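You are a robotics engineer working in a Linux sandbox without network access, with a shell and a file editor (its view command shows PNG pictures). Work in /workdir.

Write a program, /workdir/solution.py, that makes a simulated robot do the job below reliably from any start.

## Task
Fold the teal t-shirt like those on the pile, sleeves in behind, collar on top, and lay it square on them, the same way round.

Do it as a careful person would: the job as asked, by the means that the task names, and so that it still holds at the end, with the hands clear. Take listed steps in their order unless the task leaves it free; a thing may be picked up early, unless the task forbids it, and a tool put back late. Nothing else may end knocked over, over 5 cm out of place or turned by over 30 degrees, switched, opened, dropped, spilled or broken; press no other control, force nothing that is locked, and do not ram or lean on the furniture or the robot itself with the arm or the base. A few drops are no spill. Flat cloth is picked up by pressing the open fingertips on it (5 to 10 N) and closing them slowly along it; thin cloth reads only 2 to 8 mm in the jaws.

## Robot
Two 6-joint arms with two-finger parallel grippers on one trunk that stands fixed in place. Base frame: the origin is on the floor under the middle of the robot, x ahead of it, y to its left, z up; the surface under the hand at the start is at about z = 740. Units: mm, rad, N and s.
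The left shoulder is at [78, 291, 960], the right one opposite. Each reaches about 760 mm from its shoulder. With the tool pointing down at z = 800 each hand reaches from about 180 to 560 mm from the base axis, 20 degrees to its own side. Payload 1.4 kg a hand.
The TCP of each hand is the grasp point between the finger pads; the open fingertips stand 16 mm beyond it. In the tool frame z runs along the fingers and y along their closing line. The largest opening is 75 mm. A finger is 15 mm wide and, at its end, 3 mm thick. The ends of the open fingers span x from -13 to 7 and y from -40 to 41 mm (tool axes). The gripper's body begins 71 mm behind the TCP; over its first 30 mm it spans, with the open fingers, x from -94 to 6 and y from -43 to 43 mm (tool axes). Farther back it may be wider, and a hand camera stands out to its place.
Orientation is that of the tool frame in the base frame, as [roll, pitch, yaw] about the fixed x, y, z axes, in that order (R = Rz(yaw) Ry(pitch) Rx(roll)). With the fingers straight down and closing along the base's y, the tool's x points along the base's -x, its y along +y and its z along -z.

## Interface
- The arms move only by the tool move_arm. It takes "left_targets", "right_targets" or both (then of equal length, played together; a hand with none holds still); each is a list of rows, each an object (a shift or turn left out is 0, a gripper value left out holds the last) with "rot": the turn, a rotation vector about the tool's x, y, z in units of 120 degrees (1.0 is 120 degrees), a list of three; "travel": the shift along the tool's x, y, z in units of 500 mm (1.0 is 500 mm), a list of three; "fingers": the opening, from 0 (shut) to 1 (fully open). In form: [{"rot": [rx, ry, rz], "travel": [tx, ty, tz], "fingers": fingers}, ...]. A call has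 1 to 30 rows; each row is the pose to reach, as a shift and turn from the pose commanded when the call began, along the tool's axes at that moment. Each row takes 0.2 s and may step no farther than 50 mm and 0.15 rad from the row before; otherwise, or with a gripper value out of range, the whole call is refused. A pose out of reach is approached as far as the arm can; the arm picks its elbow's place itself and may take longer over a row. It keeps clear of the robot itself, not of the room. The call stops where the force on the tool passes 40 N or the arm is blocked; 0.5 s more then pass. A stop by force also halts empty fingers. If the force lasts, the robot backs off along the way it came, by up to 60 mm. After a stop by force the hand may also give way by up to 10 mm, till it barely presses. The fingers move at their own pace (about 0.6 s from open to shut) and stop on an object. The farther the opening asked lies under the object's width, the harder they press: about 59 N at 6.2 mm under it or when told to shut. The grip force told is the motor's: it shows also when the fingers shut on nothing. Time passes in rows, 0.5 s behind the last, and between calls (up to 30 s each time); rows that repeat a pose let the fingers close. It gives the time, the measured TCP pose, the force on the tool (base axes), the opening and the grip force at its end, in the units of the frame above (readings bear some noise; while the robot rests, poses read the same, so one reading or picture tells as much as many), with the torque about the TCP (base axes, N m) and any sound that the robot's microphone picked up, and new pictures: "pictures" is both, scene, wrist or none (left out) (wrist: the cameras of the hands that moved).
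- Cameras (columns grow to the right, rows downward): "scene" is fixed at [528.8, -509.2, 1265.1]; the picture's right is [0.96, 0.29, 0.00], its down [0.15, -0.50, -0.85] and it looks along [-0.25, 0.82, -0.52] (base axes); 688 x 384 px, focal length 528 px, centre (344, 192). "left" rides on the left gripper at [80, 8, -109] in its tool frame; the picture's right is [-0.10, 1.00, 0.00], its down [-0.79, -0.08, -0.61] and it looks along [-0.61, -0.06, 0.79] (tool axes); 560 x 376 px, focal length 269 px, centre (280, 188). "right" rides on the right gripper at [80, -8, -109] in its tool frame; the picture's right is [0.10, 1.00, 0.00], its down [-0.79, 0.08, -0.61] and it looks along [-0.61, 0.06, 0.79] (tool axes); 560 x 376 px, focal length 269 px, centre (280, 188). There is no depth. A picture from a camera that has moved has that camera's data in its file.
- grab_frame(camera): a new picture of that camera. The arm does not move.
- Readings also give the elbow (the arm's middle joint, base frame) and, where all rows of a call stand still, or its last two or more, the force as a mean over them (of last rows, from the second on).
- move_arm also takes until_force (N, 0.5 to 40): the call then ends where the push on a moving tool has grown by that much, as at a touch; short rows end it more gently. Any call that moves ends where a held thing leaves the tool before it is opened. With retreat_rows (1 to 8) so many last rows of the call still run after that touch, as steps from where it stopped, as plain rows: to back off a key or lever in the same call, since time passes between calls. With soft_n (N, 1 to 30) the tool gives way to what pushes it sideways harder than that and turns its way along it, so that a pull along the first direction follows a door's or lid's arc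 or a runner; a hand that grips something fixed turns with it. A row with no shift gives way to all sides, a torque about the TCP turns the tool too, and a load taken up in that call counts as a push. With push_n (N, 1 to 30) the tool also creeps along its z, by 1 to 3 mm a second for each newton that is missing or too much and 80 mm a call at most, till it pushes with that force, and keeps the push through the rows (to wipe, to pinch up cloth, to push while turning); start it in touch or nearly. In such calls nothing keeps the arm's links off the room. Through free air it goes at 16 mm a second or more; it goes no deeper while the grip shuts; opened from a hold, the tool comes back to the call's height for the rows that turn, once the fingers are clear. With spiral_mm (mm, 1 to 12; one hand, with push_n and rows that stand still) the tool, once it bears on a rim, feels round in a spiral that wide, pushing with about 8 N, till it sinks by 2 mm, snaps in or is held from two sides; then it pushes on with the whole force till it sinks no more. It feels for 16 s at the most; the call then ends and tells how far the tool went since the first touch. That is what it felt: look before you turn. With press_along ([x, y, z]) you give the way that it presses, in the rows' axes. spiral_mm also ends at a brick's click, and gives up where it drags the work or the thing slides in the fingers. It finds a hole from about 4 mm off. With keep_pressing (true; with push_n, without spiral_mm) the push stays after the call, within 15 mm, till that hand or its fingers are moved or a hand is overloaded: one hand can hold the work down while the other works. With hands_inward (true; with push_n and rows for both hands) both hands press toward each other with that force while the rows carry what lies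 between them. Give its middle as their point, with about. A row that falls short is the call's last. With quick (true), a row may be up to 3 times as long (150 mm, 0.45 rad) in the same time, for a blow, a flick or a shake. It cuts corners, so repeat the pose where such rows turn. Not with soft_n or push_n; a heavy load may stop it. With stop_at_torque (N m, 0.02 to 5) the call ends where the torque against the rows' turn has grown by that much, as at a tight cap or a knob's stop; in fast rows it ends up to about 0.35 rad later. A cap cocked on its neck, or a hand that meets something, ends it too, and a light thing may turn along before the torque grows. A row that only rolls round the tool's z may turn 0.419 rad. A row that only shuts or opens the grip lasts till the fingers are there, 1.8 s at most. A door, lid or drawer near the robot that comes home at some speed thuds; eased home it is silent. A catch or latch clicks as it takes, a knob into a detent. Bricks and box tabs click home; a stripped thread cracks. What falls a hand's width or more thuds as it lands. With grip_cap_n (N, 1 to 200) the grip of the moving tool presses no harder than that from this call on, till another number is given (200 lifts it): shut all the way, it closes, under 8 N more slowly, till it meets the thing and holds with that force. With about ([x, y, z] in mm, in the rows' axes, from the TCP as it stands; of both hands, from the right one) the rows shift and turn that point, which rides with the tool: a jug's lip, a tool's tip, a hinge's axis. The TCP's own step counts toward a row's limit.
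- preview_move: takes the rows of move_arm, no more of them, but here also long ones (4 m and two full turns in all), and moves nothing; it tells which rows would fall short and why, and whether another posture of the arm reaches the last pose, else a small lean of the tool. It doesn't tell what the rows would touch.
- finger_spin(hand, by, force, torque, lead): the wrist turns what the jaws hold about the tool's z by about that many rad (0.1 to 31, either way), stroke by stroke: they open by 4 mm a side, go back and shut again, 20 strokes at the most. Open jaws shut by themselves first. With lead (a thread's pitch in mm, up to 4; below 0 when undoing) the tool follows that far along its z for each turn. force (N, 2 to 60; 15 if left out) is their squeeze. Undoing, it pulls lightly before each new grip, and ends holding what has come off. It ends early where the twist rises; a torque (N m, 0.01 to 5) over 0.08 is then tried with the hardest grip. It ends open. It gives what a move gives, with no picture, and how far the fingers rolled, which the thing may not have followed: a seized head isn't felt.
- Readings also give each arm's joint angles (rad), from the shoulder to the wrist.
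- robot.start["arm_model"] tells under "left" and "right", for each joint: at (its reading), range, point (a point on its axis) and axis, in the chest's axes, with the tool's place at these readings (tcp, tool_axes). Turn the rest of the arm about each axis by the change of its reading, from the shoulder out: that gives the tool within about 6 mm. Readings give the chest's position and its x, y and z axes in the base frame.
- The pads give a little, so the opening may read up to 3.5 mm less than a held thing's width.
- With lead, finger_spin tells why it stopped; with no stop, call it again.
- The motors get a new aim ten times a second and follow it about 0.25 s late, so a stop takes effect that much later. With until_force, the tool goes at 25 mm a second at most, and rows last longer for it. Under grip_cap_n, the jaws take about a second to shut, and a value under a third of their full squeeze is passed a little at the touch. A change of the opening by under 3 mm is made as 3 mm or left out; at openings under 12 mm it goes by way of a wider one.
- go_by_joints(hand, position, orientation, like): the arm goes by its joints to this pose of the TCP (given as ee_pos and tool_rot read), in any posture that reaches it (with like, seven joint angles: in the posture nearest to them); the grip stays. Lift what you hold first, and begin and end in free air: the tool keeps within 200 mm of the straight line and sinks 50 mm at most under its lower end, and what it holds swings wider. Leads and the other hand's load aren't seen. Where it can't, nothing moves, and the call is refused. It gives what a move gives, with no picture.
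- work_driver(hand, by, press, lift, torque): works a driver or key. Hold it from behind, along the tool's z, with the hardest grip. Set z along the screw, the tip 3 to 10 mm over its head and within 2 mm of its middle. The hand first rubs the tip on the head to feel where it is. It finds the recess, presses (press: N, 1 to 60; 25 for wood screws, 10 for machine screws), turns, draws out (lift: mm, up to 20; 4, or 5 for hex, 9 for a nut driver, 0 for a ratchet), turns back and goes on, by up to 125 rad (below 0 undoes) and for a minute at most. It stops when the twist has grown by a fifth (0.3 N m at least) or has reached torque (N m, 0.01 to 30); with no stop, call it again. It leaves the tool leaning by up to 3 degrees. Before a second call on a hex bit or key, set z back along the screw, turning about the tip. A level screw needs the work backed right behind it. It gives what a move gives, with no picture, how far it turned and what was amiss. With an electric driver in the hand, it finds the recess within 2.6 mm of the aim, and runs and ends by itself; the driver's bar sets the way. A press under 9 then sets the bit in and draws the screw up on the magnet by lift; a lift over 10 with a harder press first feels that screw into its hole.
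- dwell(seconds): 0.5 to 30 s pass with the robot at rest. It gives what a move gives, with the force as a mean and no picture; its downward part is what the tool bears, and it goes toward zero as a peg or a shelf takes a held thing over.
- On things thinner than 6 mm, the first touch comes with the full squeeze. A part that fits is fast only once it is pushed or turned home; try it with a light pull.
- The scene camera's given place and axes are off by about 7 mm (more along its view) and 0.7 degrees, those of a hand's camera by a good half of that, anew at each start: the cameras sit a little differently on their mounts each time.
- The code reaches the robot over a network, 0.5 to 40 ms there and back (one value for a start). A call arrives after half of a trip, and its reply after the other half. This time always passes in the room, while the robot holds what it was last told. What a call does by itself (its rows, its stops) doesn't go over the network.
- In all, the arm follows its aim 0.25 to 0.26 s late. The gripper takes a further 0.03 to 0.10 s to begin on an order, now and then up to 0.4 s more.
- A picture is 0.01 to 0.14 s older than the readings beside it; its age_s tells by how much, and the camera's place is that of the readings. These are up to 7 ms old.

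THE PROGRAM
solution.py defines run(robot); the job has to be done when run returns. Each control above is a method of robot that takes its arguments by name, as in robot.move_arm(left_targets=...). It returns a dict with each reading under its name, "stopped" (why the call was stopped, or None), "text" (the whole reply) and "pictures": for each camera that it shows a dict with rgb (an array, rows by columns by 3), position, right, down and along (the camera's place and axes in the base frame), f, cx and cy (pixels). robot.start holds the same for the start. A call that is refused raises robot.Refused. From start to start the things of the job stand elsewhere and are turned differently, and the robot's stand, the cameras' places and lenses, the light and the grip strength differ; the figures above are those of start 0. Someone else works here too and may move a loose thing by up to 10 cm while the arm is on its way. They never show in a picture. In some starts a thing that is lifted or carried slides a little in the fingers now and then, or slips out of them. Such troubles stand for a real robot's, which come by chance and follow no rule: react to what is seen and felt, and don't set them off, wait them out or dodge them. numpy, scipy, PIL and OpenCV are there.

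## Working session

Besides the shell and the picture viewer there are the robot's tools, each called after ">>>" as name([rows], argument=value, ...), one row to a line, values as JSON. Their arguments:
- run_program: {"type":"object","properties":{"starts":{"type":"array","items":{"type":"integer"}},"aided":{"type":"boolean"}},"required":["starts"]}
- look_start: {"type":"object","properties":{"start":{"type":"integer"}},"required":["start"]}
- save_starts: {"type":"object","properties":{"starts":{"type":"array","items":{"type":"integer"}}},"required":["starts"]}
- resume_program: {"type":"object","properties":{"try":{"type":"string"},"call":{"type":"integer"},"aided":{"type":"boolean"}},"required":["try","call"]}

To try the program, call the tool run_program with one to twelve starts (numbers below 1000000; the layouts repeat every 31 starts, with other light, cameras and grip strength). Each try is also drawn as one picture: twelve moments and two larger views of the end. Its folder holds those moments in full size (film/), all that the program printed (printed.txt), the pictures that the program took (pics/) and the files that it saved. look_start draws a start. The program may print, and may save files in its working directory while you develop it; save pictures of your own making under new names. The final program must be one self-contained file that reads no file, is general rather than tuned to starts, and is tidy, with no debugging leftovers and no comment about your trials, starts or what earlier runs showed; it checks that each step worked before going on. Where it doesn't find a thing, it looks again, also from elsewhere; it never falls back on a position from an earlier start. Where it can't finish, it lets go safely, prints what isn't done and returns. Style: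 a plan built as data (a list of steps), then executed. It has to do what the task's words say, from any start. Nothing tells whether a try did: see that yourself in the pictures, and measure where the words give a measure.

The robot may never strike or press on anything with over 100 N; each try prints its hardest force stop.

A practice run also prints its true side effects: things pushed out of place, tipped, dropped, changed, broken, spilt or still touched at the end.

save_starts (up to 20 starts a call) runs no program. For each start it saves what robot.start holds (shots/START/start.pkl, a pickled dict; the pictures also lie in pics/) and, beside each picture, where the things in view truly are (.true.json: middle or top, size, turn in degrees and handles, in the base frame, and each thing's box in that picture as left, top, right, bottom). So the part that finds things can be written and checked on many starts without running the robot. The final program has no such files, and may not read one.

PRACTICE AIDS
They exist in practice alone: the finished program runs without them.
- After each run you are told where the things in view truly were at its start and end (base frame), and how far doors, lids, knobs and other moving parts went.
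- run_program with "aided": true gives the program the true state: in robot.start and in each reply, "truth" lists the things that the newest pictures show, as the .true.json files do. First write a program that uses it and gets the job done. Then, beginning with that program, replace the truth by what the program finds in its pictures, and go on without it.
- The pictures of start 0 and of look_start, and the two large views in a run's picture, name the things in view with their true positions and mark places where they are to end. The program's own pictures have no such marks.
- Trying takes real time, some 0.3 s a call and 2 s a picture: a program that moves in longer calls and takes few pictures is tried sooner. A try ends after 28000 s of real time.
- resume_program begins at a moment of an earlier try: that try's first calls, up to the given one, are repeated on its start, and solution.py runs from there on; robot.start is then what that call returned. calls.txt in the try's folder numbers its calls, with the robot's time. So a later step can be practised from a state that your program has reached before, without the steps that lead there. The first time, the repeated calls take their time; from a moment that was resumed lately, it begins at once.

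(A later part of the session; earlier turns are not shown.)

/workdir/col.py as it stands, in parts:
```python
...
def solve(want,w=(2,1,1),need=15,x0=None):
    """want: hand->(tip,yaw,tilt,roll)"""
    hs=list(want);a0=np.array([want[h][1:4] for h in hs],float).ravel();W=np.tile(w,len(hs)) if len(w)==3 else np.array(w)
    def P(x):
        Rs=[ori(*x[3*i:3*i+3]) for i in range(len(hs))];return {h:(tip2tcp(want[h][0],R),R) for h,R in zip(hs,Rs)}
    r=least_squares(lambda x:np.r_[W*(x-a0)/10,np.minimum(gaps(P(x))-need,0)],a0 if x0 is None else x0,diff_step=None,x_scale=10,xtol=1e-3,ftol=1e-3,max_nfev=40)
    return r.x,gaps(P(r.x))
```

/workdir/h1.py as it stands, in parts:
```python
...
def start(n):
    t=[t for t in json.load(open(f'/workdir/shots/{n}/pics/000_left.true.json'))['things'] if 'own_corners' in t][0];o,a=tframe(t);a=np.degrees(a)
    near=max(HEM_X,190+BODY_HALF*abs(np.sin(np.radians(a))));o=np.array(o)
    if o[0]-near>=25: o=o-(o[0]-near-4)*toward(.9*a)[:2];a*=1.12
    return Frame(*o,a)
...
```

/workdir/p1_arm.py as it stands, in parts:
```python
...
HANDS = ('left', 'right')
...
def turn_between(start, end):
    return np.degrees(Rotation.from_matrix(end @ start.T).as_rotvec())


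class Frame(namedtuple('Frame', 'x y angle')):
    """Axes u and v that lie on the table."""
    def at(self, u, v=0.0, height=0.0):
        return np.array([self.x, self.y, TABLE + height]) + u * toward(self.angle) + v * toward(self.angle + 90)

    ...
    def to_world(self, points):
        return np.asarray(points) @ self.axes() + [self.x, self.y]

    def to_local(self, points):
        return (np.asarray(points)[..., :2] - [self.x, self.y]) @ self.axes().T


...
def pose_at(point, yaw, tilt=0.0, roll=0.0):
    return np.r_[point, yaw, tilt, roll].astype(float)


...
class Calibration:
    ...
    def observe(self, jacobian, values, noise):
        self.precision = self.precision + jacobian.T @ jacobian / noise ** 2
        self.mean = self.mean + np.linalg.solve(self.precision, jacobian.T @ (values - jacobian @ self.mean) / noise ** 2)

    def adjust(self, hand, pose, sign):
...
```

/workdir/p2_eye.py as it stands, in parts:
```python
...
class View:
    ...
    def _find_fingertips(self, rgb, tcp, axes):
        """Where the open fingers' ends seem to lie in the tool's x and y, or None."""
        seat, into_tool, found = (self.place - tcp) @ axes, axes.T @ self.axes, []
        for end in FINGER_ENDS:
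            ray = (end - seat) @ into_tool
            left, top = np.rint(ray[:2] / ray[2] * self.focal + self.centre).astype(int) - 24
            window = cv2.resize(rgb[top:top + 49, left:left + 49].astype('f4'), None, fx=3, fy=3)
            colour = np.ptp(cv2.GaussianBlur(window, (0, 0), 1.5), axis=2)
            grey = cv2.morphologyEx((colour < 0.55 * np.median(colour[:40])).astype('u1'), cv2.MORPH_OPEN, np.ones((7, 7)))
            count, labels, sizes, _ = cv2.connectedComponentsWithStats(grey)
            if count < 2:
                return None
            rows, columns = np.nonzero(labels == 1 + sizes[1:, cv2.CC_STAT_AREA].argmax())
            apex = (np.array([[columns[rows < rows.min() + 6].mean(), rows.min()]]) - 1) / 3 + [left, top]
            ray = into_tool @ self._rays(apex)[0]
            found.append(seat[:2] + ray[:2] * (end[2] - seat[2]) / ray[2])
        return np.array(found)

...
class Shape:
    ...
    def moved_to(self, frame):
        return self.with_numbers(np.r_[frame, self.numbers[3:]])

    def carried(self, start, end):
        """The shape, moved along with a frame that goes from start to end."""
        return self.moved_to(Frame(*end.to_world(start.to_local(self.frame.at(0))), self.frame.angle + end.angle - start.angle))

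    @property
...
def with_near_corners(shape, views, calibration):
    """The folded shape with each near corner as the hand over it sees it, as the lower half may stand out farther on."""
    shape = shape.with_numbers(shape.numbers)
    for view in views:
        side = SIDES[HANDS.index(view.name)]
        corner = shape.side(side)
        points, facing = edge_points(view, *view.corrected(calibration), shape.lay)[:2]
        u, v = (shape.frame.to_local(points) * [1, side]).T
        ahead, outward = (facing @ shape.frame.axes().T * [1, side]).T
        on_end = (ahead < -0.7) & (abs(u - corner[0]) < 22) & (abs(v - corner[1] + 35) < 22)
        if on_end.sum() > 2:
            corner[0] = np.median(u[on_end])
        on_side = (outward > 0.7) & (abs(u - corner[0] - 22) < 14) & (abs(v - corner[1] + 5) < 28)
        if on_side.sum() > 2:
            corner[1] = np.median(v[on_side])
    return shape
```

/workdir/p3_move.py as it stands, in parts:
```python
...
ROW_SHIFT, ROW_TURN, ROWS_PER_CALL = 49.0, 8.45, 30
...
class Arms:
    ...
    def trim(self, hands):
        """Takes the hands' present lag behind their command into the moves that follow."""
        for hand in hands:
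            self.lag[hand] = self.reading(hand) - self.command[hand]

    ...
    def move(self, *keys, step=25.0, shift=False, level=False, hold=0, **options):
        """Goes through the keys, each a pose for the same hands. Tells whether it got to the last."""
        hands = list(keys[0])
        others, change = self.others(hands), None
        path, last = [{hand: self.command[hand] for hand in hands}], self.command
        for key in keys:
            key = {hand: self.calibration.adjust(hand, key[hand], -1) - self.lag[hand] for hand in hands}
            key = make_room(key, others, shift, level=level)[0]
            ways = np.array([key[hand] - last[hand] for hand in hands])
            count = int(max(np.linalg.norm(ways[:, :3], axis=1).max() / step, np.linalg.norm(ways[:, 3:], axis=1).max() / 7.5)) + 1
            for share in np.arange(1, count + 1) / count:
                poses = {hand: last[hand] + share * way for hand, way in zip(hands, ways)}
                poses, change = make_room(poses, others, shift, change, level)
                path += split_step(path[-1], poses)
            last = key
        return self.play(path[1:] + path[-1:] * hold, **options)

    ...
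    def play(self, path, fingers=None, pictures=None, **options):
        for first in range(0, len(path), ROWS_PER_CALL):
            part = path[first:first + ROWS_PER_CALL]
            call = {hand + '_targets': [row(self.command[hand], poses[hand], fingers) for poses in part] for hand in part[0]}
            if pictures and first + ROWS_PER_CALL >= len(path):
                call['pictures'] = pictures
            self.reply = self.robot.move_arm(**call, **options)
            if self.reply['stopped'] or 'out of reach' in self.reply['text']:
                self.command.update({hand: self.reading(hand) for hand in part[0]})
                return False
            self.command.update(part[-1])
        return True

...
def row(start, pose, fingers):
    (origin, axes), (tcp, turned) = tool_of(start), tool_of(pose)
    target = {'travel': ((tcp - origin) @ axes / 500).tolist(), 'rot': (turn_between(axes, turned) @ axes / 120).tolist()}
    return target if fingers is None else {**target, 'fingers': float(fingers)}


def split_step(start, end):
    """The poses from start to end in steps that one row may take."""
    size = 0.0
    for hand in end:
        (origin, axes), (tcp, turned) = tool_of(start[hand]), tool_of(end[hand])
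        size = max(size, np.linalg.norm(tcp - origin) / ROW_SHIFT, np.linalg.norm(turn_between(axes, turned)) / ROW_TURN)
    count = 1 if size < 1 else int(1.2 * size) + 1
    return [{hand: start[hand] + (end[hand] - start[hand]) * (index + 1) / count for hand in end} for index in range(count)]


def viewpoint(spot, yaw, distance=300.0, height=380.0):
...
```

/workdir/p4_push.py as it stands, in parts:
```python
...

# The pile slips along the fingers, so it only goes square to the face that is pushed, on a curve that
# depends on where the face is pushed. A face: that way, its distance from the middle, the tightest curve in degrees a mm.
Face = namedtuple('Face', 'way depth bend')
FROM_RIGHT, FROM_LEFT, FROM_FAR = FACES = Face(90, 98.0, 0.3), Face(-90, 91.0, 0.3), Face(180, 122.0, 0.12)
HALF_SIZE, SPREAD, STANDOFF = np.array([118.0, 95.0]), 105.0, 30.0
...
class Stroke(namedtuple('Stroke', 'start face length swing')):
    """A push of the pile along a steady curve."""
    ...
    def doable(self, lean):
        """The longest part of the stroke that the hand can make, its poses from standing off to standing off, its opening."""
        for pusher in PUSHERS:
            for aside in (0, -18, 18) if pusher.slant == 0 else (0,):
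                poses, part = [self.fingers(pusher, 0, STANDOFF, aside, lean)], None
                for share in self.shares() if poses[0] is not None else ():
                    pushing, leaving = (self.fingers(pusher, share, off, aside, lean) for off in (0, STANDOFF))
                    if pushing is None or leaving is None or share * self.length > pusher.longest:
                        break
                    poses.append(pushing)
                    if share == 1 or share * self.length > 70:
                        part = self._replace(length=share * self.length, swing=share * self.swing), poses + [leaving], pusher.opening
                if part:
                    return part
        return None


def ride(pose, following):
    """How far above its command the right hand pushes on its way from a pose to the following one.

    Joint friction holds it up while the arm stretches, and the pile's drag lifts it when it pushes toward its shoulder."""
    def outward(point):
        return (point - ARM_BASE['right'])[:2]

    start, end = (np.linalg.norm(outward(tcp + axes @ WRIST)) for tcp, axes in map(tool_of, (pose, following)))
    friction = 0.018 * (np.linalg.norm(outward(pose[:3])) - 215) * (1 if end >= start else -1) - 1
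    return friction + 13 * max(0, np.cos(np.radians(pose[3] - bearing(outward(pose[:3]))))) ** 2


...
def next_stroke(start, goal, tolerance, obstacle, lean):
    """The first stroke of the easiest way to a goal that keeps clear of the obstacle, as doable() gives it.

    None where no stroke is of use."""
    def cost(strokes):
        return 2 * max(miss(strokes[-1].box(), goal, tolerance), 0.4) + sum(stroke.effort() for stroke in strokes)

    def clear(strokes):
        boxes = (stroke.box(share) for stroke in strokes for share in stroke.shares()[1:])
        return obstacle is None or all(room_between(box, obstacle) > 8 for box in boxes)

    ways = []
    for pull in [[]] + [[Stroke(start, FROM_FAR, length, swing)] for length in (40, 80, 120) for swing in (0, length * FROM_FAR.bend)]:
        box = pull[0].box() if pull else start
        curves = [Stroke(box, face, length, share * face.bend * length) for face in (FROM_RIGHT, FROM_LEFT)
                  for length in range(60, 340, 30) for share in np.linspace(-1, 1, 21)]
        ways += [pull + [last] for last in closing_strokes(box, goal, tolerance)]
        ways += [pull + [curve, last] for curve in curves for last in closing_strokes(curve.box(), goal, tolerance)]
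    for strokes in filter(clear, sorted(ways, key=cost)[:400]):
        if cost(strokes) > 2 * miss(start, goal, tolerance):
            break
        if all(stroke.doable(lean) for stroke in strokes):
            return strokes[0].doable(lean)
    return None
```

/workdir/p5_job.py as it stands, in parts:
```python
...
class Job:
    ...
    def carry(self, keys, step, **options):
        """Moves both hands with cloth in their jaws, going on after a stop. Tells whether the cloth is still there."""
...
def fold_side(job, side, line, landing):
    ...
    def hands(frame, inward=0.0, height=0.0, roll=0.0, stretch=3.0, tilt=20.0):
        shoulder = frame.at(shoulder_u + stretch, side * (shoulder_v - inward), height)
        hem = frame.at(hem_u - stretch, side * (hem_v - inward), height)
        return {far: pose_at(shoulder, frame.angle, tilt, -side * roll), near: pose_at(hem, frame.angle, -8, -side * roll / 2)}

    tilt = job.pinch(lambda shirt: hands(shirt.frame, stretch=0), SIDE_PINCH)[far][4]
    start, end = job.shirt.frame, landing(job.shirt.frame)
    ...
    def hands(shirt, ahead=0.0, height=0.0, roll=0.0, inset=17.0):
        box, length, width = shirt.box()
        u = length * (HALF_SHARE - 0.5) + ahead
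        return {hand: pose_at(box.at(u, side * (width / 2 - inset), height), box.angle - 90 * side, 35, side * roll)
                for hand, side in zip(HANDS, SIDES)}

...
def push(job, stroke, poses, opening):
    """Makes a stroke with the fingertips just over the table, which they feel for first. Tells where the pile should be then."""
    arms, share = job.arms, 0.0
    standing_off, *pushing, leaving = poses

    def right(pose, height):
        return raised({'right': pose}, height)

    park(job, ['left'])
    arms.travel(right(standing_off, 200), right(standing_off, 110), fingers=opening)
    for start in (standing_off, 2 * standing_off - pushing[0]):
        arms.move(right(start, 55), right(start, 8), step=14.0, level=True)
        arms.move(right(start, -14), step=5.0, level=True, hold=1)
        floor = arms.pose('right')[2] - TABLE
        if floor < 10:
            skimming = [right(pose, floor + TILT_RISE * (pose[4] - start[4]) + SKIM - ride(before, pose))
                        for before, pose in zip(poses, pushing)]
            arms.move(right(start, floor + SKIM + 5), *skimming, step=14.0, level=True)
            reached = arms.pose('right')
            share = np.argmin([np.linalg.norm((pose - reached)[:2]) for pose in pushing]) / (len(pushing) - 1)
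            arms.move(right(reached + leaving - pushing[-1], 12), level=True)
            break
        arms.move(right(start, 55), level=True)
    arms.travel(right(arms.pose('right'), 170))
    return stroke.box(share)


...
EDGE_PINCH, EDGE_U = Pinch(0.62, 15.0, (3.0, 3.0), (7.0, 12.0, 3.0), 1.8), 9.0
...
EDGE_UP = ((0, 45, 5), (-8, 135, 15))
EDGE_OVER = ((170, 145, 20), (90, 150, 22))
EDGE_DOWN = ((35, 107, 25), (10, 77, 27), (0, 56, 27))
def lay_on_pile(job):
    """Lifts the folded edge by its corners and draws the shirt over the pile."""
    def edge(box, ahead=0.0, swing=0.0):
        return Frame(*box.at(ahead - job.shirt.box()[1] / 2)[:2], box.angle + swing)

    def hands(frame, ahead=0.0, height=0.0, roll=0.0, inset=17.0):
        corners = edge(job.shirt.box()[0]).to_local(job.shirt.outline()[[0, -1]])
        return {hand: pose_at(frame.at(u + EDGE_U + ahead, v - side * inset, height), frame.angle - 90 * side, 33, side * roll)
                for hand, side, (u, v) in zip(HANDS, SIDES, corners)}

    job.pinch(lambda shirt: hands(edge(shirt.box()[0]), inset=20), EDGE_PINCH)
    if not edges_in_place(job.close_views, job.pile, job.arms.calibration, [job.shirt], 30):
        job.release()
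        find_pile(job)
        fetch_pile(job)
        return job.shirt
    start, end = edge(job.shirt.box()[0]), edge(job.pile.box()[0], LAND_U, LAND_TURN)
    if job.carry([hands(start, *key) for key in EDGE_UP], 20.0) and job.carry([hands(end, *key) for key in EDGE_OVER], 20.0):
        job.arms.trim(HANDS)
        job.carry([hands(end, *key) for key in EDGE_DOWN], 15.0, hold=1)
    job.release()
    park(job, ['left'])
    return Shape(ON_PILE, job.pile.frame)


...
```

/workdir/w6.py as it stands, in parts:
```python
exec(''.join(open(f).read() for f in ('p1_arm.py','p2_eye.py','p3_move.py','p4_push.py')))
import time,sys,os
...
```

```bash
cd /workdir && python3 - <<'E'
def sub(f,a,b):
    p=open(f).read();assert p.count(a)==1,(f,a);open(f,'w').write(p.replace(a,b))
sub('p1_arm.py','''        self.mean = self.mean + np.linalg.solve(self.precision, jacobian.T @ (values - jacobian @ self.mean) / noise ** 2)
''','''        misses = values - jacobian @ self.mean
        self.mean = self.mean + np.linalg.solve(self.precision, jacobian.T @ misses / noise ** 2)
''')
sub('p2_eye.py','''            grey = cv2.morphologyEx((colour < 0.55 * np.median(colour[:40])).astype('u1'), cv2.MORPH_OPEN, np.ones((7, 7)))
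''','''            grey = (colour < 0.55 * np.median(colour[:40])).astype('u1')
            grey = cv2.morphologyEx(grey, cv2.MORPH_OPEN, np.ones((7, 7)))
''')
sub('p2_eye.py','''        return self.moved_to(Frame(*end.to_world(start.to_local(self.frame.at(0))), self.frame.angle + end.angle - start.angle))
''','''        origin = end.to_world(start.to_local(self.frame.at(0)))
        return self.moved_to(Frame(*origin, self.frame.angle + end.angle - start.angle))
''')
sub('p2_eye.py','''    """The folded shape with each near corner as the hand over it sees it, as the lower half may stand out farther on."""''',
'''    """The folded shape with each near corner placed by the view of the hand over it."""''')
sub('p3_move.py','''            count = int(max(np.linalg.norm(ways[:, :3], axis=1).max() / step, np.linalg.norm(ways[:, 3:], axis=1).max() / 7.5)) + 1
''','''            length, angle = np.linalg.norm(ways.reshape(-1, 2, 3), axis=2).max(0)
            count = int(max(length / step, angle / 7.5)) + 1
''')
sub('p3_move.py','''            call = {hand + '_targets': [row(self.command[hand], poses[hand], fingers) for poses in part] for hand in part[0]}
''','''            call = {hand + '_targets': [row(self.command[hand], poses[hand], fingers) for poses in part]
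                    for hand in part[0]}
''')
sub('p3_move.py','''    target = {'travel': ((tcp - origin) @ axes / 500).tolist(), 'rot': (turn_between(axes, turned) @ axes / 120).tolist()}
''','''    target = {'travel': ((tcp - origin) @ axes / 500).tolist(),
              'rot': (turn_between(axes, turned) @ axes / 120).tolist()}
''')
sub('p3_move.py','''        size = max(size, np.linalg.norm(tcp - origin) / ROW_SHIFT, np.linalg.norm(turn_between(axes, turned)) / ROW_TURN)
''','''        length, angle = np.linalg.norm([tcp - origin, turn_between(axes, turned)], axis=1)
        size = max(size, length / ROW_SHIFT, angle / ROW_TURN)
''')
sub('p3_move.py','''    return [{hand: start[hand] + (end[hand] - start[hand]) * (index + 1) / count for hand in end} for index in range(count)]
''','''    return [{hand: start[hand] + (end[hand] - start[hand]) * (index + 1) / count for hand in end}
            for index in range(count)]
''')
sub('p4_push.py','''# The pile slips along the fingers, so it only goes square to the face that is pushed, on a curve that
# depends on where the face is pushed. A face: that way, its distance from the middle, the tightest curve in degrees a mm.
''','''# The pile slips along the fingers, so it only goes square to the face that is pushed, on a curve that
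# depends on where the face is pushed. A face: that way, its distance from the middle, and the tightest
# curve in degrees a mm.
''')
sub('p4_push.py','''        """The longest part of the stroke that the hand can make, its poses from standing off to standing off, its opening."""
''','''        """The longest part of the stroke that the hand can make, with its poses and its opening, or None.

        The first and the last pose stand off from the face."""
''')
sub('p4_push.py','''                        part = self._replace(length=share * self.length, swing=share * self.swing), poses + [leaving], pusher.opening
''','''                        stroke = self._replace(length=share * self.length, swing=share * self.swing)
                        part = stroke, poses + [leaving], pusher.opening
''')
sub('p4_push.py','''    Joint friction holds it up while the arm stretches, and the pile's drag lifts it when it pushes toward its shoulder."""
''','''    Joint friction holds it up while the arm stretches, and the pile's drag lifts it when it pushes
    toward its shoulder."""
''')
sub('p4_push.py','''    ways = []
    for pull in [[]] + [[Stroke(start, FROM_FAR, length, swing)] for length in (40, 80, 120) for swing in (0, length * FROM_FAR.bend)]:
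''','''    pulls = [[Stroke(start, FROM_FAR, length, bend * length)] for length in (40, 80, 120) for bend in (0, FROM_FAR.bend)]
    ways = []
    for pull in [[]] + pulls:
'''.replace("    pulls = [[Stroke(start, FROM_FAR, length, bend * length)] for length in (40, 80, 120) for bend in (0, FROM_FAR.bend)]\n","    pulls = [[Stroke(start, FROM_FAR, length, bend * length)]\n             for length in (40, 80, 120) for bend in (0, FROM_FAR.bend)]\n"))
sub('p5_job.py','''        return {far: pose_at(shoulder, frame.angle, tilt, -side * roll), near: pose_at(hem, frame.angle, -8, -side * roll / 2)}
''','''        return {far: pose_at(shoulder, frame.angle, tilt, -side * roll),
                near: pose_at(hem, frame.angle, -8, -side * roll / 2)}
''')
sub('p5_job.py','''    """Makes a stroke with the fingertips just over the table, which they feel for first. Tells where the pile should be then."""
''','''    """Makes a stroke with the fingertips just over the table, which they feel for first.

    Tells where the pile should be then."""
''')
sub('p5_job.py','''        return {hand: pose_at(frame.at(u + EDGE_U + ahead, v - side * inset, height), frame.angle - 90 * side, 33, side * roll)
''','''        return {hand: pose_at(frame.at(u + EDGE_U + ahead, v - side * inset, height),
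                              frame.angle - 90 * side, 33, side * roll)
''')
sub('p5_job.py','''    if job.carry([hands(start, *key) for key in EDGE_UP], 20.0) and job.carry([hands(end, *key) for key in EDGE_OVER], 20.0):
        job.arms.trim(HANDS)
        job.carry([hands(end, *key) for key in EDGE_DOWN], 15.0, hold=1)
''','''    up, over, down = ([hands(frame, *key) for key in keys]
                      for frame, keys in ((start, EDGE_UP), (end, EDGE_OVER), (end, EDGE_DOWN)))
    if job.carry(up, 20.0) and job.carry(over, 20.0):
        job.arms.trim(HANDS)
        job.carry(down, 15.0, hold=1)
''')
E
awk 'length>120{print FILENAME": "FNR": "length": "$0}' p[0-9]_*.py; ./mk.py nopics; cat dry.py | head -80
```

```text
0 states
# dry run of the first steps against saved pictures is not possible; this only checks the motion layer
import sys,pickle as pk,os
os.makedirs('/tmp/d',exist_ok=True);os.chdir('/tmp/d')
exec(open('/workdir/solution.py').read())
class Fake:
    class Refused(Exception): pass
    def __init__(s,n): s.start=pk.load(open(f'/workdir/shots/{n}/start.pkl','rb'));s.c=dict(s.start)
    def grab_frame(s,camera): return {"pictures":{camera:{"rgb":np.zeros((4,4,3),"u1")}}}
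    def move_arm(s,**k):
        s.c=dict(s.c);s.c['pictures']={}
        for h in HANDS:
            if h+'_targets' in k:
                rows=k[h+'_targets'];T=np.array([[0,0,0]]+[r['travel'] for r in rows])*500;W=Rotation.from_rotvec(np.array([[0,0,0]]+[r['rot'] for r in rows])*np.radians(120))
                assert np.linalg.norm(np.diff(T,axis=0),axis=1).max()<50 and (W[:-1].inv()*W[1:]).magnitude().max()<.15
                R=Rotation.from_euler('xyz',s.c[h+'_tool_rot']);s.c[h+'_ee_pos']=s.c[h+'_ee_pos']+R.apply(T[-1]);s.c[h+'_tool_rot']=(R*W[-1]).as_euler('xyz');n=len(rows)
                if 'fingers' in rows[-1]: s.c[h+'_finger_gap']=max(4,75*rows[-1]['fingers'])
        s.c['clock']+=.2*n+.5
        return s.c
import json
from importlib import import_module
sys.path.insert(0,'/workdir');tframe=import_module('v0').tframe
for n in map(int,sys.argv[1:]):
    log('START',n);f=Fake(n);job=Job(Spy(f));t=[t for t in json.load(open(f'/workdir/shots/{n}/pics/000_left.true.json'))['things'] if 'own_corners' in t][0];o,a=tframe(t);job.shirt=Shape(FLAT,Frame(*o,np.degrees(a)))
    PP={7:(388,-578,27),17:(329,-536,-26),19:(480,-586,-12),0:(380,-452,0),1:(409,-442,-11),2:(432,-429,-27),3:(461,-310,21),4:(429,-439,22),5:(452,-422,-18),6:(420,-410,0),8:(394,-436,28),9:(498,-509,34),10:(394,-312,-10),11:(281,-466,-17),12:(447,-378,20),13:(325,-325,10),14:(373,-301,7),15:(451,-367,-16),16:(392,-545,-6),18:(457,-308,-30),20:(429,-432,30),21:(373,-413,-11),23:(379,-361,-23),24:(439,-493,4),25:(419,-483,22),26:(497,-367,-19),27:(419,-449,-4),29:(482,-442,-10),30:(379,-407,-12),22:(498,-373,-26),28:(454,-630,22)}
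    job.pile=Shape(PILE,Frame(*Frame(*PP.get(n,PP[0])).at(-332)[:2],PP.get(n,PP[0])[2]));Job.locate=lambda s,v,g,o:[setattr(g,'match',1),g][1]
    if os.environ.get('G'): job.shirt=Shape(BUNDLE,Frame(65,0,0))
    Job.spots_shirt=lambda s,v,g:[setattr(s,'shirt',g)];flower_in_place=lambda *a:True;Job.undisturbed=lambda s,v:True;seat_cameras=lambda *a:0;edges_in_place=lambda *a:True
    execute(job,[_wrap(i,*s) for i,s in enumerate(PLAN) if i in(range(6,20) if os.environ.get("G") else (0,2,3,4,5,*range(6,20)))])
```

```bash
cd /workdir && G=1 OMP_NUM_THREADS=1 timeout 500 python3 dry.py 0 22; grep -n "FAILED\|STEP\|TIGHT" /tmp/d/log.txt | head -40; OMP_NUM_THREADS=1 timeout 300 python3 dry.py 3;  grep -n "FAILED\|STEP\|TIGHT" /tmp/d/log.txt | head -40
```

```text
2:STEP G slide the folded shirt ahead
14:STEP H see where the pile is now
19:STEP I bring the pile within reach of both hands
43:STEP J lay the shirt on the pile
60:STEP K put the pile back in its place
73:STEP L take the hands away
76:STEP M see that the shirt lies square on the pile
79:STEP G slide the folded shirt ahead
91:STEP H see where the pile is now
96:STEP I bring the pile within reach of both hands
120:STEP J lay the shirt on the pile
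137:STEP K put the pile back in its place
161:STEP L take the hands away
164:STEP M see that the shirt lies square on the pile
2:STEP A find the shirt
7:STEP C draw the shirt within reach
16:STEP D fold the first side and sleeve behind
29:STEP E fold the second side and sleeve behind
42:STEP F fold the lower half behind
56:STEP G slide the folded shirt ahead
68:STEP H see where the pile is now
73:STEP I bring the pile within reach of both hands
86:STEP J lay the shirt on the pile
103:STEP K put the pile back in its place
116:STEP L take the hands away
119:STEP M see that the shirt lies square on the pile
```

>>> run_program(starts=[105,106,107,108,109,110,111,112,113,114,115,116], aided=true)

```text
start 105: the program ran to its end; ended at 243 s after 108 calls; force stops 0; side effects: none; picture: runs/065_start105/film.png
truly, at the start (base frame, mm): teal t-shirt middle [486.0, 127.0, 742.0], its own corners (two of the hem, then the upper outer ends) [[251.0, 289.0, 742.0], [258.0, -44.0, 742.0], [606.0, -123.0, 743.0], [596.0, 382.0, 743.0]], the middle of its top edge [689.0, 131.0, 742.0], 100% lying open; folded teal t-shirt middle [448.0, -378.0, 771.0], turned -70.0 degrees; folded teal t-shirt middle [456.0, -368.0, 750.0], turned -73.0 degrees
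truly, at the end (base frame, mm): teal t-shirt middle [443.0, -383.0, 793.0], its own corners (two of the hem, then the upper outer ends) [[526.0, -322.0, 790.0], [544.0, -381.0, 791.0], [474.0, -314.0, 791.0], [490.0, -420.0, 794.0]], the middle of its top edge [552.0, -351.0, 786.0], 27% lying open; folded teal t-shirt middle [454.0, -376.0, 771.0], turned -72.0 degrees; folded teal t-shirt middle [463.0, -373.0, 750.0], turned -74.0 degrees

start 106: the program ran to its end; ended at 262 s after 110 calls; force stops 0; side effects: kid pile was pushed out of place; picture: runs/065_start106/film.png
truly, at the start (base frame, mm): teal t-shirt middle [501.0, 47.0, 742.0], its own corners (two of the hem, then the upper outer ends) [[227.0, 125.0, 742.0], [339.0, -188.0, 742.0], [694.0, -151.0, 743.0], [523.0, 323.0, 743.0]], the middle of its top edge [692.0, 116.0, 742.0], 100% lying open; folded teal t-shirt middle [325.0, -325.0, 771.0], turned -80.0 degrees; folded teal t-shirt middle [336.0, -313.0, 750.0], turned -83.0 degrees
truly, at the end (base frame, mm): teal t-shirt middle [407.0, -325.0, 793.0], its own corners (two of the hem, then the upper outer ends) [[499.0, -309.0, 791.0], [492.0, -370.0, 790.0], [471.0, -291.0, 791.0], [465.0, -377.0, 796.0]], the middle of its top edge [523.0, -329.0, 783.0], 29% lying open; folded teal t-shirt middle [413.0, -326.0, 771.0], turned -95.0 degrees; folded teal t-shirt middle [423.0, -332.0, 750.0], turned -96.0 degrees
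Stopped, as the pile doesn't follow the hand. Not done: put the pile back in its place; take the hands away; see that the shirt lies square on the pile.

start 107: the program ran to its end; ended at 264 s after 109 calls; force stops 0; side effects: none; picture: runs/065_start107/film.png
truly, at the start (base frame, mm): teal t-shirt middle [464.0, 105.0, 742.0], its own corners (two of the hem, then the upper outer ends) [[239.0, 279.0, 742.0], [227.0, -54.0, 742.0], [570.0, -151.0, 743.0], [588.0, 353.0, 743.0]], the middle of its top edge [667.0, 98.0, 742.0], 100% lying open; folded teal t-shirt middle [373.0, -301.0, 771.0], turned -83.0 degrees; folded teal t-shirt middle [385.0, -292.0, 750.0], turned -86.0 degrees
truly, at the end (base frame, mm): teal t-shirt middle [379.0, -306.0, 793.0], its own corners (two of the hem, then the upper outer ends) [[464.0, -277.0, 790.0], [468.0, -331.0, 790.0], [440.0, -258.0, 792.0], [435.0, -356.0, 795.0]], the middle of its top edge [494.0, -300.0, 783.0], 28% lying open; folded teal t-shirt middle [390.0, -304.0, 771.0], turned -89.0 degrees; folded teal t-shirt middle [399.0, -303.0, 750.0], turned -89.0 degrees

start 108: the program ran to its end; ended at 269 s after 116 calls; force stops 0; side effects: none; picture: runs/065_start108/film.png
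truly, at the start (base frame, mm): teal t-shirt middle [442.0, 18.0, 742.0], its own corners (two of the hem, then the upper outer ends) [[171.0, 107.0, 742.0], [271.0, -210.0, 742.0], [627.0, -188.0, 743.0], [475.0, 293.0, 743.0]], the middle of its top edge [635.0, 79.0, 742.0], 100% lying open; folded teal t-shirt middle [451.0, -367.0, 771.0], turned -106.0 degrees; folded teal t-shirt middle [460.0, -366.0, 750.0], turned -109.0 degrees
truly, at the end (base frame, mm): teal t-shirt middle [447.0, -364.0, 793.0], its own corners (two of the hem, then the upper outer ends) [[544.0, -359.0, 789.0], [523.0, -451.0, 787.0], [522.0, -330.0, 791.0], [480.0, -415.0, 793.0]], the middle of its top edge [557.0, -390.0, 783.0], 28% lying open; folded teal t-shirt middle [452.0, -367.0, 771.0], turned -106.0 degrees; folded teal t-shirt middle [461.0, -373.0, 750.0], turned -107.0 degrees; workshop tees sign middle [730.0, -500.0, 776.0], turned -106.0 degrees

start 109: the program ran to its end; ended at 260 s after 108 calls; force stops 0; side effects: none; picture: runs/065_start109/film.png
truly, at the start (base frame, mm): teal t-shirt middle [559.0, -33.0, 742.0], its own corners (two of the hem, then the upper outer ends) [[278.0, 16.0, 742.0], [423.0, -284.0, 742.0], [772.0, -210.0, 743.0], [552.0, 244.0, 743.0]], the middle of its top edge [741.0, 55.0, 742.0], 100% lying open
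truly, at the end (base frame, mm): teal t-shirt middle [392.0, -545.0, 793.0], its own corners (two of the hem, then the upper outer ends) [[483.0, -536.0, 790.0], [471.0, -566.0, 791.0], [461.0, -499.0, 795.0], [445.0, -610.0, 792.0]], the middle of its top edge [508.0, -561.0, 783.0], 27% lying open; folded teal t-shirt middle [402.0, -545.0, 771.0], turned -98.0 degrees; folded teal t-shirt middle [411.0, -555.0, 750.0], turned -99.0 degrees

start 110: the program ran to its end; ended at 221 s after 92 calls; force stops 0; side effects: none; picture: runs/065_start110/film.png
truly, at the start (base frame, mm): teal t-shirt middle [417.0, -103.0, 742.0], its own corners (two of the hem, then the upper outer ends) [[185.0, 63.0, 742.0], [186.0, -270.0, 742.0], [532.0, -355.0, 743.0], [531.0, 150.0, 743.0]], the middle of its top edge [620.0, -103.0, 742.0], 100% lying open; folded teal t-shirt middle [329.0, -536.0, 771.0], turned -116.0 degrees; folded teal t-shirt middle [338.0, -532.0, 750.0], turned -119.0 degrees
truly, at the end (base frame, mm): teal t-shirt middle [325.0, -528.0, 794.0], its own corners (two of the hem, then the upper outer ends) [[416.0, -562.0, 790.0], [388.0, -591.0, 791.0], [396.0, -510.0, 800.0], [347.0, -607.0, 791.0]], the middle of its top edge [425.0, -579.0, 784.0], 27% lying open; folded teal t-shirt middle [327.0, -536.0, 771.0], turned -121.0 degrees; folded teal t-shirt middle [332.0, -537.0, 750.0], turned -121.0 degrees

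start 111: the program ran to its end; ended at 288 s after 121 calls; force stops 0; side effects: none; picture: runs/065_start111/film.png
truly, at the start (base frame, mm): teal t-shirt middle [498.0, 45.0, 742.0], its own corners (two of the hem, then the upper outer ends) [[234.0, 153.0, 742.0], [311.0, -171.0, 742.0], [668.0, -174.0, 743.0], [551.0, 317.0, 743.0]], the middle of its top edge [695.0, 92.0, 742.0], 100% lying open; folded teal t-shirt middle [457.0, -308.0, 771.0], turned -120.0 degrees; folded teal t-shirt middle [466.0, -305.0, 750.0], turned -123.0 degrees
truly, at the end (base frame, mm): teal t-shirt middle [456.0, -307.0, 794.0], its own corners (two of the hem, then the upper outer ends) [[555.0, -322.0, 786.0], [512.0, -385.0, 789.0], [513.0, -285.0, 790.0], [482.0, -389.0, 796.0]], the middle of its top edge [558.0, -365.0, 783.0], 29% lying open; folded teal t-shirt middle [464.0, -310.0, 771.0], turned -117.0 degrees; folded teal t-shirt middle [468.0, -310.0, 750.0], turned -118.0 degrees

start 112: the program ran to its end; ended at 363 s after 151 calls; force stops 0; side effects: none; picture: runs/065_start112/film.png
truly, at the start (base frame, mm): teal t-shirt middle [521.0, -55.0, 742.0], its own corners (two of the hem, then the upper outer ends) [[300.0, 125.0, 742.0], [280.0, -207.0, 742.0], [620.0, -314.0, 743.0], [651.0, 189.0, 743.0]], the middle of its top edge [724.0, -68.0, 742.0], 100% lying open; folded teal t-shirt middle [480.0, -586.0, 771.0], turned -102.0 degrees; folded teal t-shirt middle [490.0, -588.0, 750.0], turned -104.0 degrees
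truly, at the end (base frame, mm): teal t-shirt middle [472.0, -593.0, 793.0], its own corners (two of the hem, then the upper outer ends) [[575.0, -583.0, 790.0], [553.0, -619.0, 792.0], [544.0, -552.0, 800.0], [507.0, -663.0, 791.0]], the middle of its top edge [580.0, -630.0, 783.0], 28% lying open; folded teal t-shirt middle [480.0, -586.0, 771.0], turned -101.0 degrees; folded teal t-shirt middle [489.0, -595.0, 750.0], turned -102.0 degrees

start 113: the program ran to its end; ended at 264 s after 110 calls; force stops 0; side effects: none; picture: runs/065_start113/film.png
truly, at the start (base frame, mm): teal t-shirt middle [474.0, -13.0, 742.0], its own corners (two of the hem, then the upper outer ends) [[219.0, 114.0, 742.0], [272.0, -214.0, 742.0], [628.0, -244.0, 743.0], [547.0, 255.0, 743.0]], the middle of its top edge [674.0, 20.0, 742.0], 100% lying open
truly, at the end (base frame, mm): teal t-shirt middle [417.0, -413.0, 793.0], its own corners (two of the hem, then the upper outer ends) [[484.0, -325.0, 786.0], [505.0, -405.0, 790.0], [475.0, -348.0, 793.0], [490.0, -437.0, 792.0]], the middle of its top edge [525.0, -377.0, 783.0], 29% lying open; folded teal t-shirt middle [426.0, -409.0, 771.0], turned -68.0 degrees; folded teal t-shirt middle [433.0, -407.0, 750.0], turned -68.0 degrees

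start 114: the program ran to its end; ended at 266 s after 110 calls; force stops 0; side effects: none; picture: runs/065_start114/film.png
truly, at the start (base frame, mm): teal t-shirt middle [413.0, 3.0, 742.0], its own corners (two of the hem, then the upper outer ends) [[199.0, 192.0, 742.0], [166.0, -139.0, 742.0], [502.0, -259.0, 743.0], [552.0, 243.0, 743.0]], the middle of its top edge [615.0, -17.0, 742.0], 100% lying open; folded teal t-shirt middle [373.0, -413.0, 771.0], turned -101.0 degrees; folded teal t-shirt middle [383.0, -415.0, 750.0], turned -103.0 degrees
truly, at the end (base frame, mm): teal t-shirt middle [352.0, -410.0, 793.0], its own corners (two of the hem, then the upper outer ends) [[443.0, -401.0, 791.0], [440.0, -472.0, 790.0], [399.0, -367.0, 790.0], [387.0, -460.0, 793.0]], the middle of its top edge [467.0, -408.0, 783.0], 28% lying open; folded teal t-shirt middle [364.0, -414.0, 771.0], turned -97.0 degrees; folded teal t-shirt middle [372.0, -420.0, 750.0], turned -98.0 degrees; workshop tees sign middle [730.0, -550.0, 776.0], turned -106.0 degrees

start 115: the program ran to its end; ended at 320 s after 137 calls; force stops 0; side effects: none; picture: runs/065_start115/film.png
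truly, at the start (base frame, mm): teal t-shirt middle [494.0, 66.0, 742.0], its own corners (two of the hem, then the upper outer ends) [[263.0, 233.0, 742.0], [262.0, -100.0, 742.0], [608.0, -186.0, 743.0], [609.0, 318.0, 743.0]], the middle of its top edge [697.0, 66.0, 742.0], 100% lying open; folded teal t-shirt middle [498.0, -373.0, 771.0], turned -116.0 degrees; folded teal t-shirt middle [507.0, -368.0, 750.0], turned -118.0 degrees
truly, at the end (base frame, mm): teal t-shirt middle [495.0, -378.0, 793.0], its own corners (two of the hem, then the upper outer ends) [[568.0, -398.0, 791.0], [564.0, -428.0, 791.0], [567.0, -349.0, 791.0], [521.0, -459.0, 795.0]], the middle of its top edge [609.0, -413.0, 783.0], 28% lying open; folded teal t-shirt middle [507.0, -381.0, 771.0], turned -114.0 degrees; folded teal t-shirt middle [518.0, -383.0, 750.0], turned -114.0 degrees

start 116: the program ran to its end; ended at 422 s after 185 calls; force stops 0; side effects: kid pile was pushed out of place; picture: runs/065_start116/film.png
truly, at the start (base frame, mm): teal t-shirt middle [483.0, -1.0, 742.0], its own corners (two of the hem, then the upper outer ends) [[219.0, 106.0, 742.0], [297.0, -217.0, 742.0], [654.0, -220.0, 743.0], [536.0, 271.0, 743.0]], the middle of its top edge [680.0, 46.0, 742.0], 100% lying open; folded teal t-shirt middle [379.0, -361.0, 771.0], turned -113.0 degrees; folded teal t-shirt middle [388.0, -356.0, 750.0], turned -116.0 degrees
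truly, at the end (base frame, mm): teal t-shirt middle [397.0, -296.0, 793.0], its own corners (two of the hem, then the upper outer ends) [[492.0, -316.0, 788.0], [458.0, -368.0, 790.0], [474.0, -268.0, 795.0], [435.0, -360.0, 792.0]], the middle of its top edge [503.0, -337.0, 783.0], 29% lying open; folded teal t-shirt middle [399.0, -302.0, 771.0], turned -114.0 degrees; folded teal t-shirt middle [407.0, -300.0, 750.0], turned -111.0 degrees
Stopped, as the pile doesn't follow the hand. Not done: put the pile back in its place; take the hands away; see that the shirt lies square on the pile.
```

```bash
cd /workdir; for s in 106 116; do echo == $s; sed -n '/STEP H/,$p' runs/065_start$s/log.txt | grep -v "^   c" | cut -c1-230; done
```

```text
== 106
STEP H see where the pile is now
  locate 2 [  -4.1 -376.4    9.2  219.7   86.5   90.1  222.6   91.9   94.5] m0.90 box [ 325.6 -325.8    9.3  224.9  181.5]
  locate 4 [  -4.6 -377.1    9.2  223.9   87.8   90.3  224.8   91.5   93.9] m0.95 box [ 326.5 -325.2    9.2  221.7  181.8]
  truth own [[731, -4, 745], [733, -67, 743], [709, 8, 756], [729, -78, 762]] ext [[550, 27], [567, -139], [776, -124], [752, 69]] neck 773,-17,742 top 774.0 | piles 325,-325,10 336,-313,7
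  END H call 64 real 1199
STEP I bring the pile within reach of both hands
  PUSH [ 326.5 -325.2    9.2] way -90 L 180 swing -49 -> [ 281.1 -493.8  -39.4] open 1.0 [ 363.2 -227.   740.    99.2   -8.     0. ] | truth 325,-325,10 336,-313,7
  locate 2 [  20.6 -295.4  -38.6  234.    82.9   86.   219.6   92.7   95.6] m0.95 box [ 280.6 -509.   -38.6  219.2  178.6]
  locate 4 [  15.6 -300.7  -37.5  230.4   86.3   83.2  222.5   85.1   98.7] m0.96 box [ 280.1 -508.3  -39.7  219.7  176.6]
  PUSH [ 280.1 -508.3  -39.7] way 90 L 453 swing 49 -> [396.  -84.    9.2] open 1.0 [ 233.5 -596.9  740.  -129.7   -8.     0. ] | truth 281,-503,-38 287,-505,-41
  locate 2 [  69.1 -149.6   11.6  226.5   83.3   89.5  224.4   86.5   94.8] m0.93 box [398.4 -83.9  11.4 220.6 177.1]
  locate 4 [  68.5 -146.8   10.8  223.8   81.9   91.2  225.3   88.    94.3] m0.97 box [398.2 -86.1  11.2 221.5 177.7]
  truth own [[731, -4, 745], [733, -67, 743], [709, 8, 756], [729, -78, 762]] ext [[550, 27], [567, -139], [776, -124], [752, 69]] neck 773,-17,742 top 774.0 | piles 396,-88,11 407,-80,11
  END I call 85 real 1275
STEP J lay the shirt on the pile
  undisturbed True
  locate 6 [  76.  -142.5   10.7  210.6   80.1   94.7  213.3   87.3  105.6] m0.93 box [400.1 -86.1  10.2 234.1 183.8]
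  truth own [[473, -47, 791], [484, -107, 790], [442, -37, 791], [461, -122, 796]] ext [[272, -32], [307, -189], [510, -168], [470, 31]] neck 502,-60,783 top 811.0 | piles 396,-88,11 407,-80,11
  END J call 100 real 1603
STEP K put the pile back in its place
  PUSH [398.2 -86.1  11.2] way -90 L 240 swing -14 -> [ 415.  -324.8   -3.2] open 1.0 [391.8   5.4 740.  101.2  -8.    0. ] | truth 396,-88,11 407,-80,11
  locate 6 [  90.  -299.2   -4.4  212.1   81.9   86.8  212.6   87.8  113.2] m0.93 box [ 417.6 -332.4   -6.9  233.9  184.9]
  FAILED the pile doesn't follow the hand
  truth own [[499, -309, 791], [492, -370, 790], [471, -291, 791], [465, -377, 796]] ext [[299, -398], [500, -436], [517, -234], [309, -239]] neck 523,-329,783 top 811.0 | piles 413,-326,-5 423,-332,-6
== 116
STEP H see where the pile is now
  locate 2 [  79.  -228.4  -23.1  229.4   86.1   87.   225.9   90.6   95.7] m0.95 box [ 387.6 -363.4  -23.6  218.4  179.7]
  locate 4 [  77.2 -229.2  -23.   227.4   88.3   87.5  225.    90.6   95.5] m0.97 box [ 385.5 -363.1  -23.8  219.8  181. ]
  truth own [[705, -8, 741], [731, -63, 744], [704, 31, 763], [719, -69, 757]] ext [[544, 25], [556, -116], [772, -115], [740, 78]] neck 764,-15,742 top 777.0 | piles 379,-361,-23 388,-356,-26
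  END H call 60 real 1090
STEP I bring the pile within reach of both hands
  PUSH [ 385.5 -363.1  -23.8] way 90 L 210 swing 32 -> [ 414.5 -157.8    7.7] open 1.0 [ 372.4 -464.4  740.  -113.8   -8.     0. ] | truth 379,-361,-23 388,-356,-26
  locate 2 [  81.4 -219.6   10.5  224.7   82.9   88.7  227.    90.5   93. ] m0.94 box [ 412.3 -161.5   10.9  220.2  177.5]
  locate 4 [  80.3 -220.8   10.4  223.2   83.4   89.1  226.1   89.1   94.1] m0.93 box [ 410.6 -163.1   10.5  221.3  177.8]
  PUSH [ 410.6 -163.1   10.5] way 90 L 93 swing -3 -> [396.1 -71.4   7.5] open 1.0 [ 422.5 -260.6  740.   -79.5   -8.     0. ] | truth 406,-162,11 417,-154,9
  locate 2 [  64.2 -126.1    9.5  223.1   81.5   90.5  226.7   87.8   92.3] m0.94 box [395.4 -72.6  10.1 221.1 176.1]
  locate 4 [  63.4 -128.2    9.5  222.9   81.1   90.7  226.7   88.7   94.2] m0.98 box [394.6 -75.3  10.1 221.2 177.3]
  truth own [[705, -8, 741], [731, -63, 744], [704, 31, 763], [719, -69, 757]] ext [[544, 25], [556, -116], [772, -115], [740, 78]] neck 764,-15,742 top 777.0 | piles 390,-74,10 401,-67,9
  END I call 80 real 1157
STEP J lay the shirt on the pile
  undisturbed True
  NOTE 86 ["right hand out of reach, approached as far as the arm can: row 1 (row 1: the arm can't take that pose from this posture; short by 0.0 mm and 0.07 rad)"]
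  locate 6 [  73.9 -133.8   11.7  213.9   77.   102.   214.1   84.1  102.2] m0.87 box [397.5 -68.7  12.5 232.  182.7]
  truth own [[475, -28, 788], [478, -91, 790], [431, 0, 795], [455, -98, 792]] ext [[272, -18], [306, -164], [513, -132], [454, 53]] neck 493,-35,783 top 817.0 | piles 390,-74,10 401,-67,9
  END J call 105 real 1769
STEP K put the pile back in its place
  PUSH [394.6 -75.3  10.1] way -90 L 291 swing -27 -> [ 376.5 -362.5  -17.3] open 1.0 [396.5  17.5 740.  100.1  -8.    0. ] | truth 390,-74,10 401,-67,9
  locate 6 [ 105.1 -190.6  -17.5  218.7   86.5   82.2  209.3   78.6  109.1] m0.88 box [ 418.4 -294.1  -21.8  232.7  178.2]
  PUSH [ 412.4 -297.9  -24.2] way -90 L 70 swing 1 -> [ 383.9 -362.4  -23.5] open 1.0 [ 447.9 -214.1  740.    65.8   -8.     0. ] | truth 408,-292,-22 416,-291,-19
  locate 6 [ 107.3 -180.7  -20.5  220.3   86.    81.8  208.2   78.9  110.2] m0.89 box [ 414.7 -301.1  -24.9  232.4  178.5]
  PUSH [ 408.5 -304.6  -27.3] way -90 L 63 swing 4 -> [ 381.7 -361.3  -23.1] open 1.0 [ 438.9 -217.8  740.    62.7   -8.     0. ] | truth 404,-298,-25 412,-296,-22
  locate 6 [ 105.7 -182.7  -20.2  221.4   87.    81.8  207.9   78.2  110.4] m0.89 box [ 414.1 -301.2  -24.8  232.1  178.7]
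  PUSH [ 407.8 -304.7  -27.2] way -90 L 62 swing 4 -> [ 381.3 -361.1  -23.1] open 1.0 [ 438.1 -217.9  740.    62.8   -8.     0. ] | truth 404,-299,-25 412,-296,-22
  locate 6 [ 106.  -181.7  -20.4  221.1   86.6   81.7  208.2   78.5  110.6] m0.90 box [ 413.9 -301.5  -24.9  232.1  178.7]
  PUSH [ 407.6 -305.   -27.4] way -90 L 62 swing 4 -> [ 381.2 -361.1  -23.1] open 1.0 [ 437.6 -218.   740.    62.6   -8.     0. ] | truth 403,-299,-25 411,-297,-22
  locate 6 [ 101.6 -187.6  -19.5  222.1   87.1   82.   208.3   78.   110.6] m0.91 box [ 411.5 -302.7  -24.2  231.6  178.9]
  PUSH [ 405.3 -306.3  -26.7] way -90 L 60 swing 4 -> [ 380.2 -360.6  -22.9] open 1.0 [ 435.3 -219.6  740.    63.3   -8.     0. ] | truth 401,-300,-24 409,-298,-21
  locate 6 [ 101.5 -188.2  -19.5  221.3   86.8   82.   207.9   78.1  110.9] m0.89 box [ 411.3 -303.   -24.1  232.1  178.9]
  PUSH [ 405.1 -306.5  -26.6] way -90 L 60 swing 4 -> [ 380.2 -360.6  -22.9] open 1.0 [ 435.2 -219.9  740.    63.4   -8.     0. ] | truth 401,-301,-24 409,-299,-21
  locate 6 [  99.6 -189.8  -19.4  221.1   86.4   83.3  208.4   78.4  110.3] m0.90 box [ 409.6 -304.3  -23.8  231.9  179.2]
  PUSH [ 403.3 -307.9  -26.2] way -90 L 58 swing 3 -> [ 379.4 -360.3  -22.8] open 1.0 [ 433.4 -221.2  740.    63.8   -8.     0. ] | truth 399,-302,-24 407,-300,-21
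  locate 6 [  99.2 -190.8  -19.2  221.6   87.1   82.2  208.    77.9  111. ] m0.90 box [ 409.6 -304.2  -23.9  232.   179. ]
  FAILED the pile doesn't follow the hand
  truth own [[492, -316, 788], [458, -368, 790], [474, -268, 795], [435, -360, 792]] ext [[276, -327], [459, -425], [523, -243], [342, -183]] neck 503,-337,783 top 814.0 | piles 399,-302,-24 407,-300,-21
```

```bash
cd /workdir && python3 gw.py '065*' K
```

```text
065_start105 ext -118, -78   89, -96   99,  81 -105,  81 neck  101,  -7 top 814 fit    1,  -6 -2.1 | low    9,   0  -2 | pile 454,-376,18 home 448,-378,20
065_start106 ext -107, -82   96,-102   96, 101 -111,  78 neck  110,   7 top 811 fit    5,  -6 -1.9 | low   10,  -5  -1 | pile 413,-326,-5 home 325,-325,10
065_start107 ext -108, -83   94, -97   96,  97 -118,  81 neck  104,   2 top 814 fit    4,  -4  0.0 | low    9,   1   0 | pile 390,-304,1 home 373,-301,7
065_start108 ext -107, -80  102, -91  101,  95 -107,  85 neck  107,   7 top 817 fit    2,  -0 -1.0 | low   10,  -3  -1 | pile 452,-367,-16 home 451,-367,-16
065_start109 ext -118, -66   99, -98   91,  95 -110,  73 neck  107,  -1 top 816 fit   14,  -4 -0.9 | low   10,  -9  -1 | pile 402,-545,-8 home 392,-545,-6
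065_start110 ext -111, -72  104, -78   93, 102 -110,  80 neck  106,  14 top 816 fit    2,   3  1.3 | low    5,   2   0 | pile 327,-536,-31 home 329,-536,-26
065_start111 ext -118, -70   94, -97  111,  81 -110,  80 neck  109,  -6 top 815 fit    7,  -7 -3.1 | low    4,   2  -1 | pile 464,-310,-27 home 457,-308,-30
065_start112 ext -116, -75   99,-103  104,  73 -104,  79 neck  107, -24 top 814 fit    3, -11 -3.8 | low   11,  -7  -1 | pile 480,-586,-11 home 480,-586,-12
065_start113 ext -115, -82   92,-105   94,  92 -117,  70 neck  104,  -7 top 816 fit    4,  -9 -1.8 | low    7,  -1   0 | pile 426,-409,22 home 429,-432,31
065_start114 ext -107, -83   97, -81   99,  96 -117,  80 neck  102,  19 top 813 fit    0,  -3  0.1 | low    9,  -5  -1 | pile 364,-414,-7 home 373,-413,-11
065_start115 ext -112, -80  101, -87   96,  96 -117,  73 neck  106,  12 top 810 fit    4,  -1  0.8 | low   11,   3   0 | pile 507,-381,-24 home 498,-373,-26
065_start116 ext -102, -73  105, -88   89, 104 -100,  86 neck  109,  10 top 814 fit   11,   2  0.1 | low    6,   5   3 | pile 399,-302,-24 home 379,-361,-23
```

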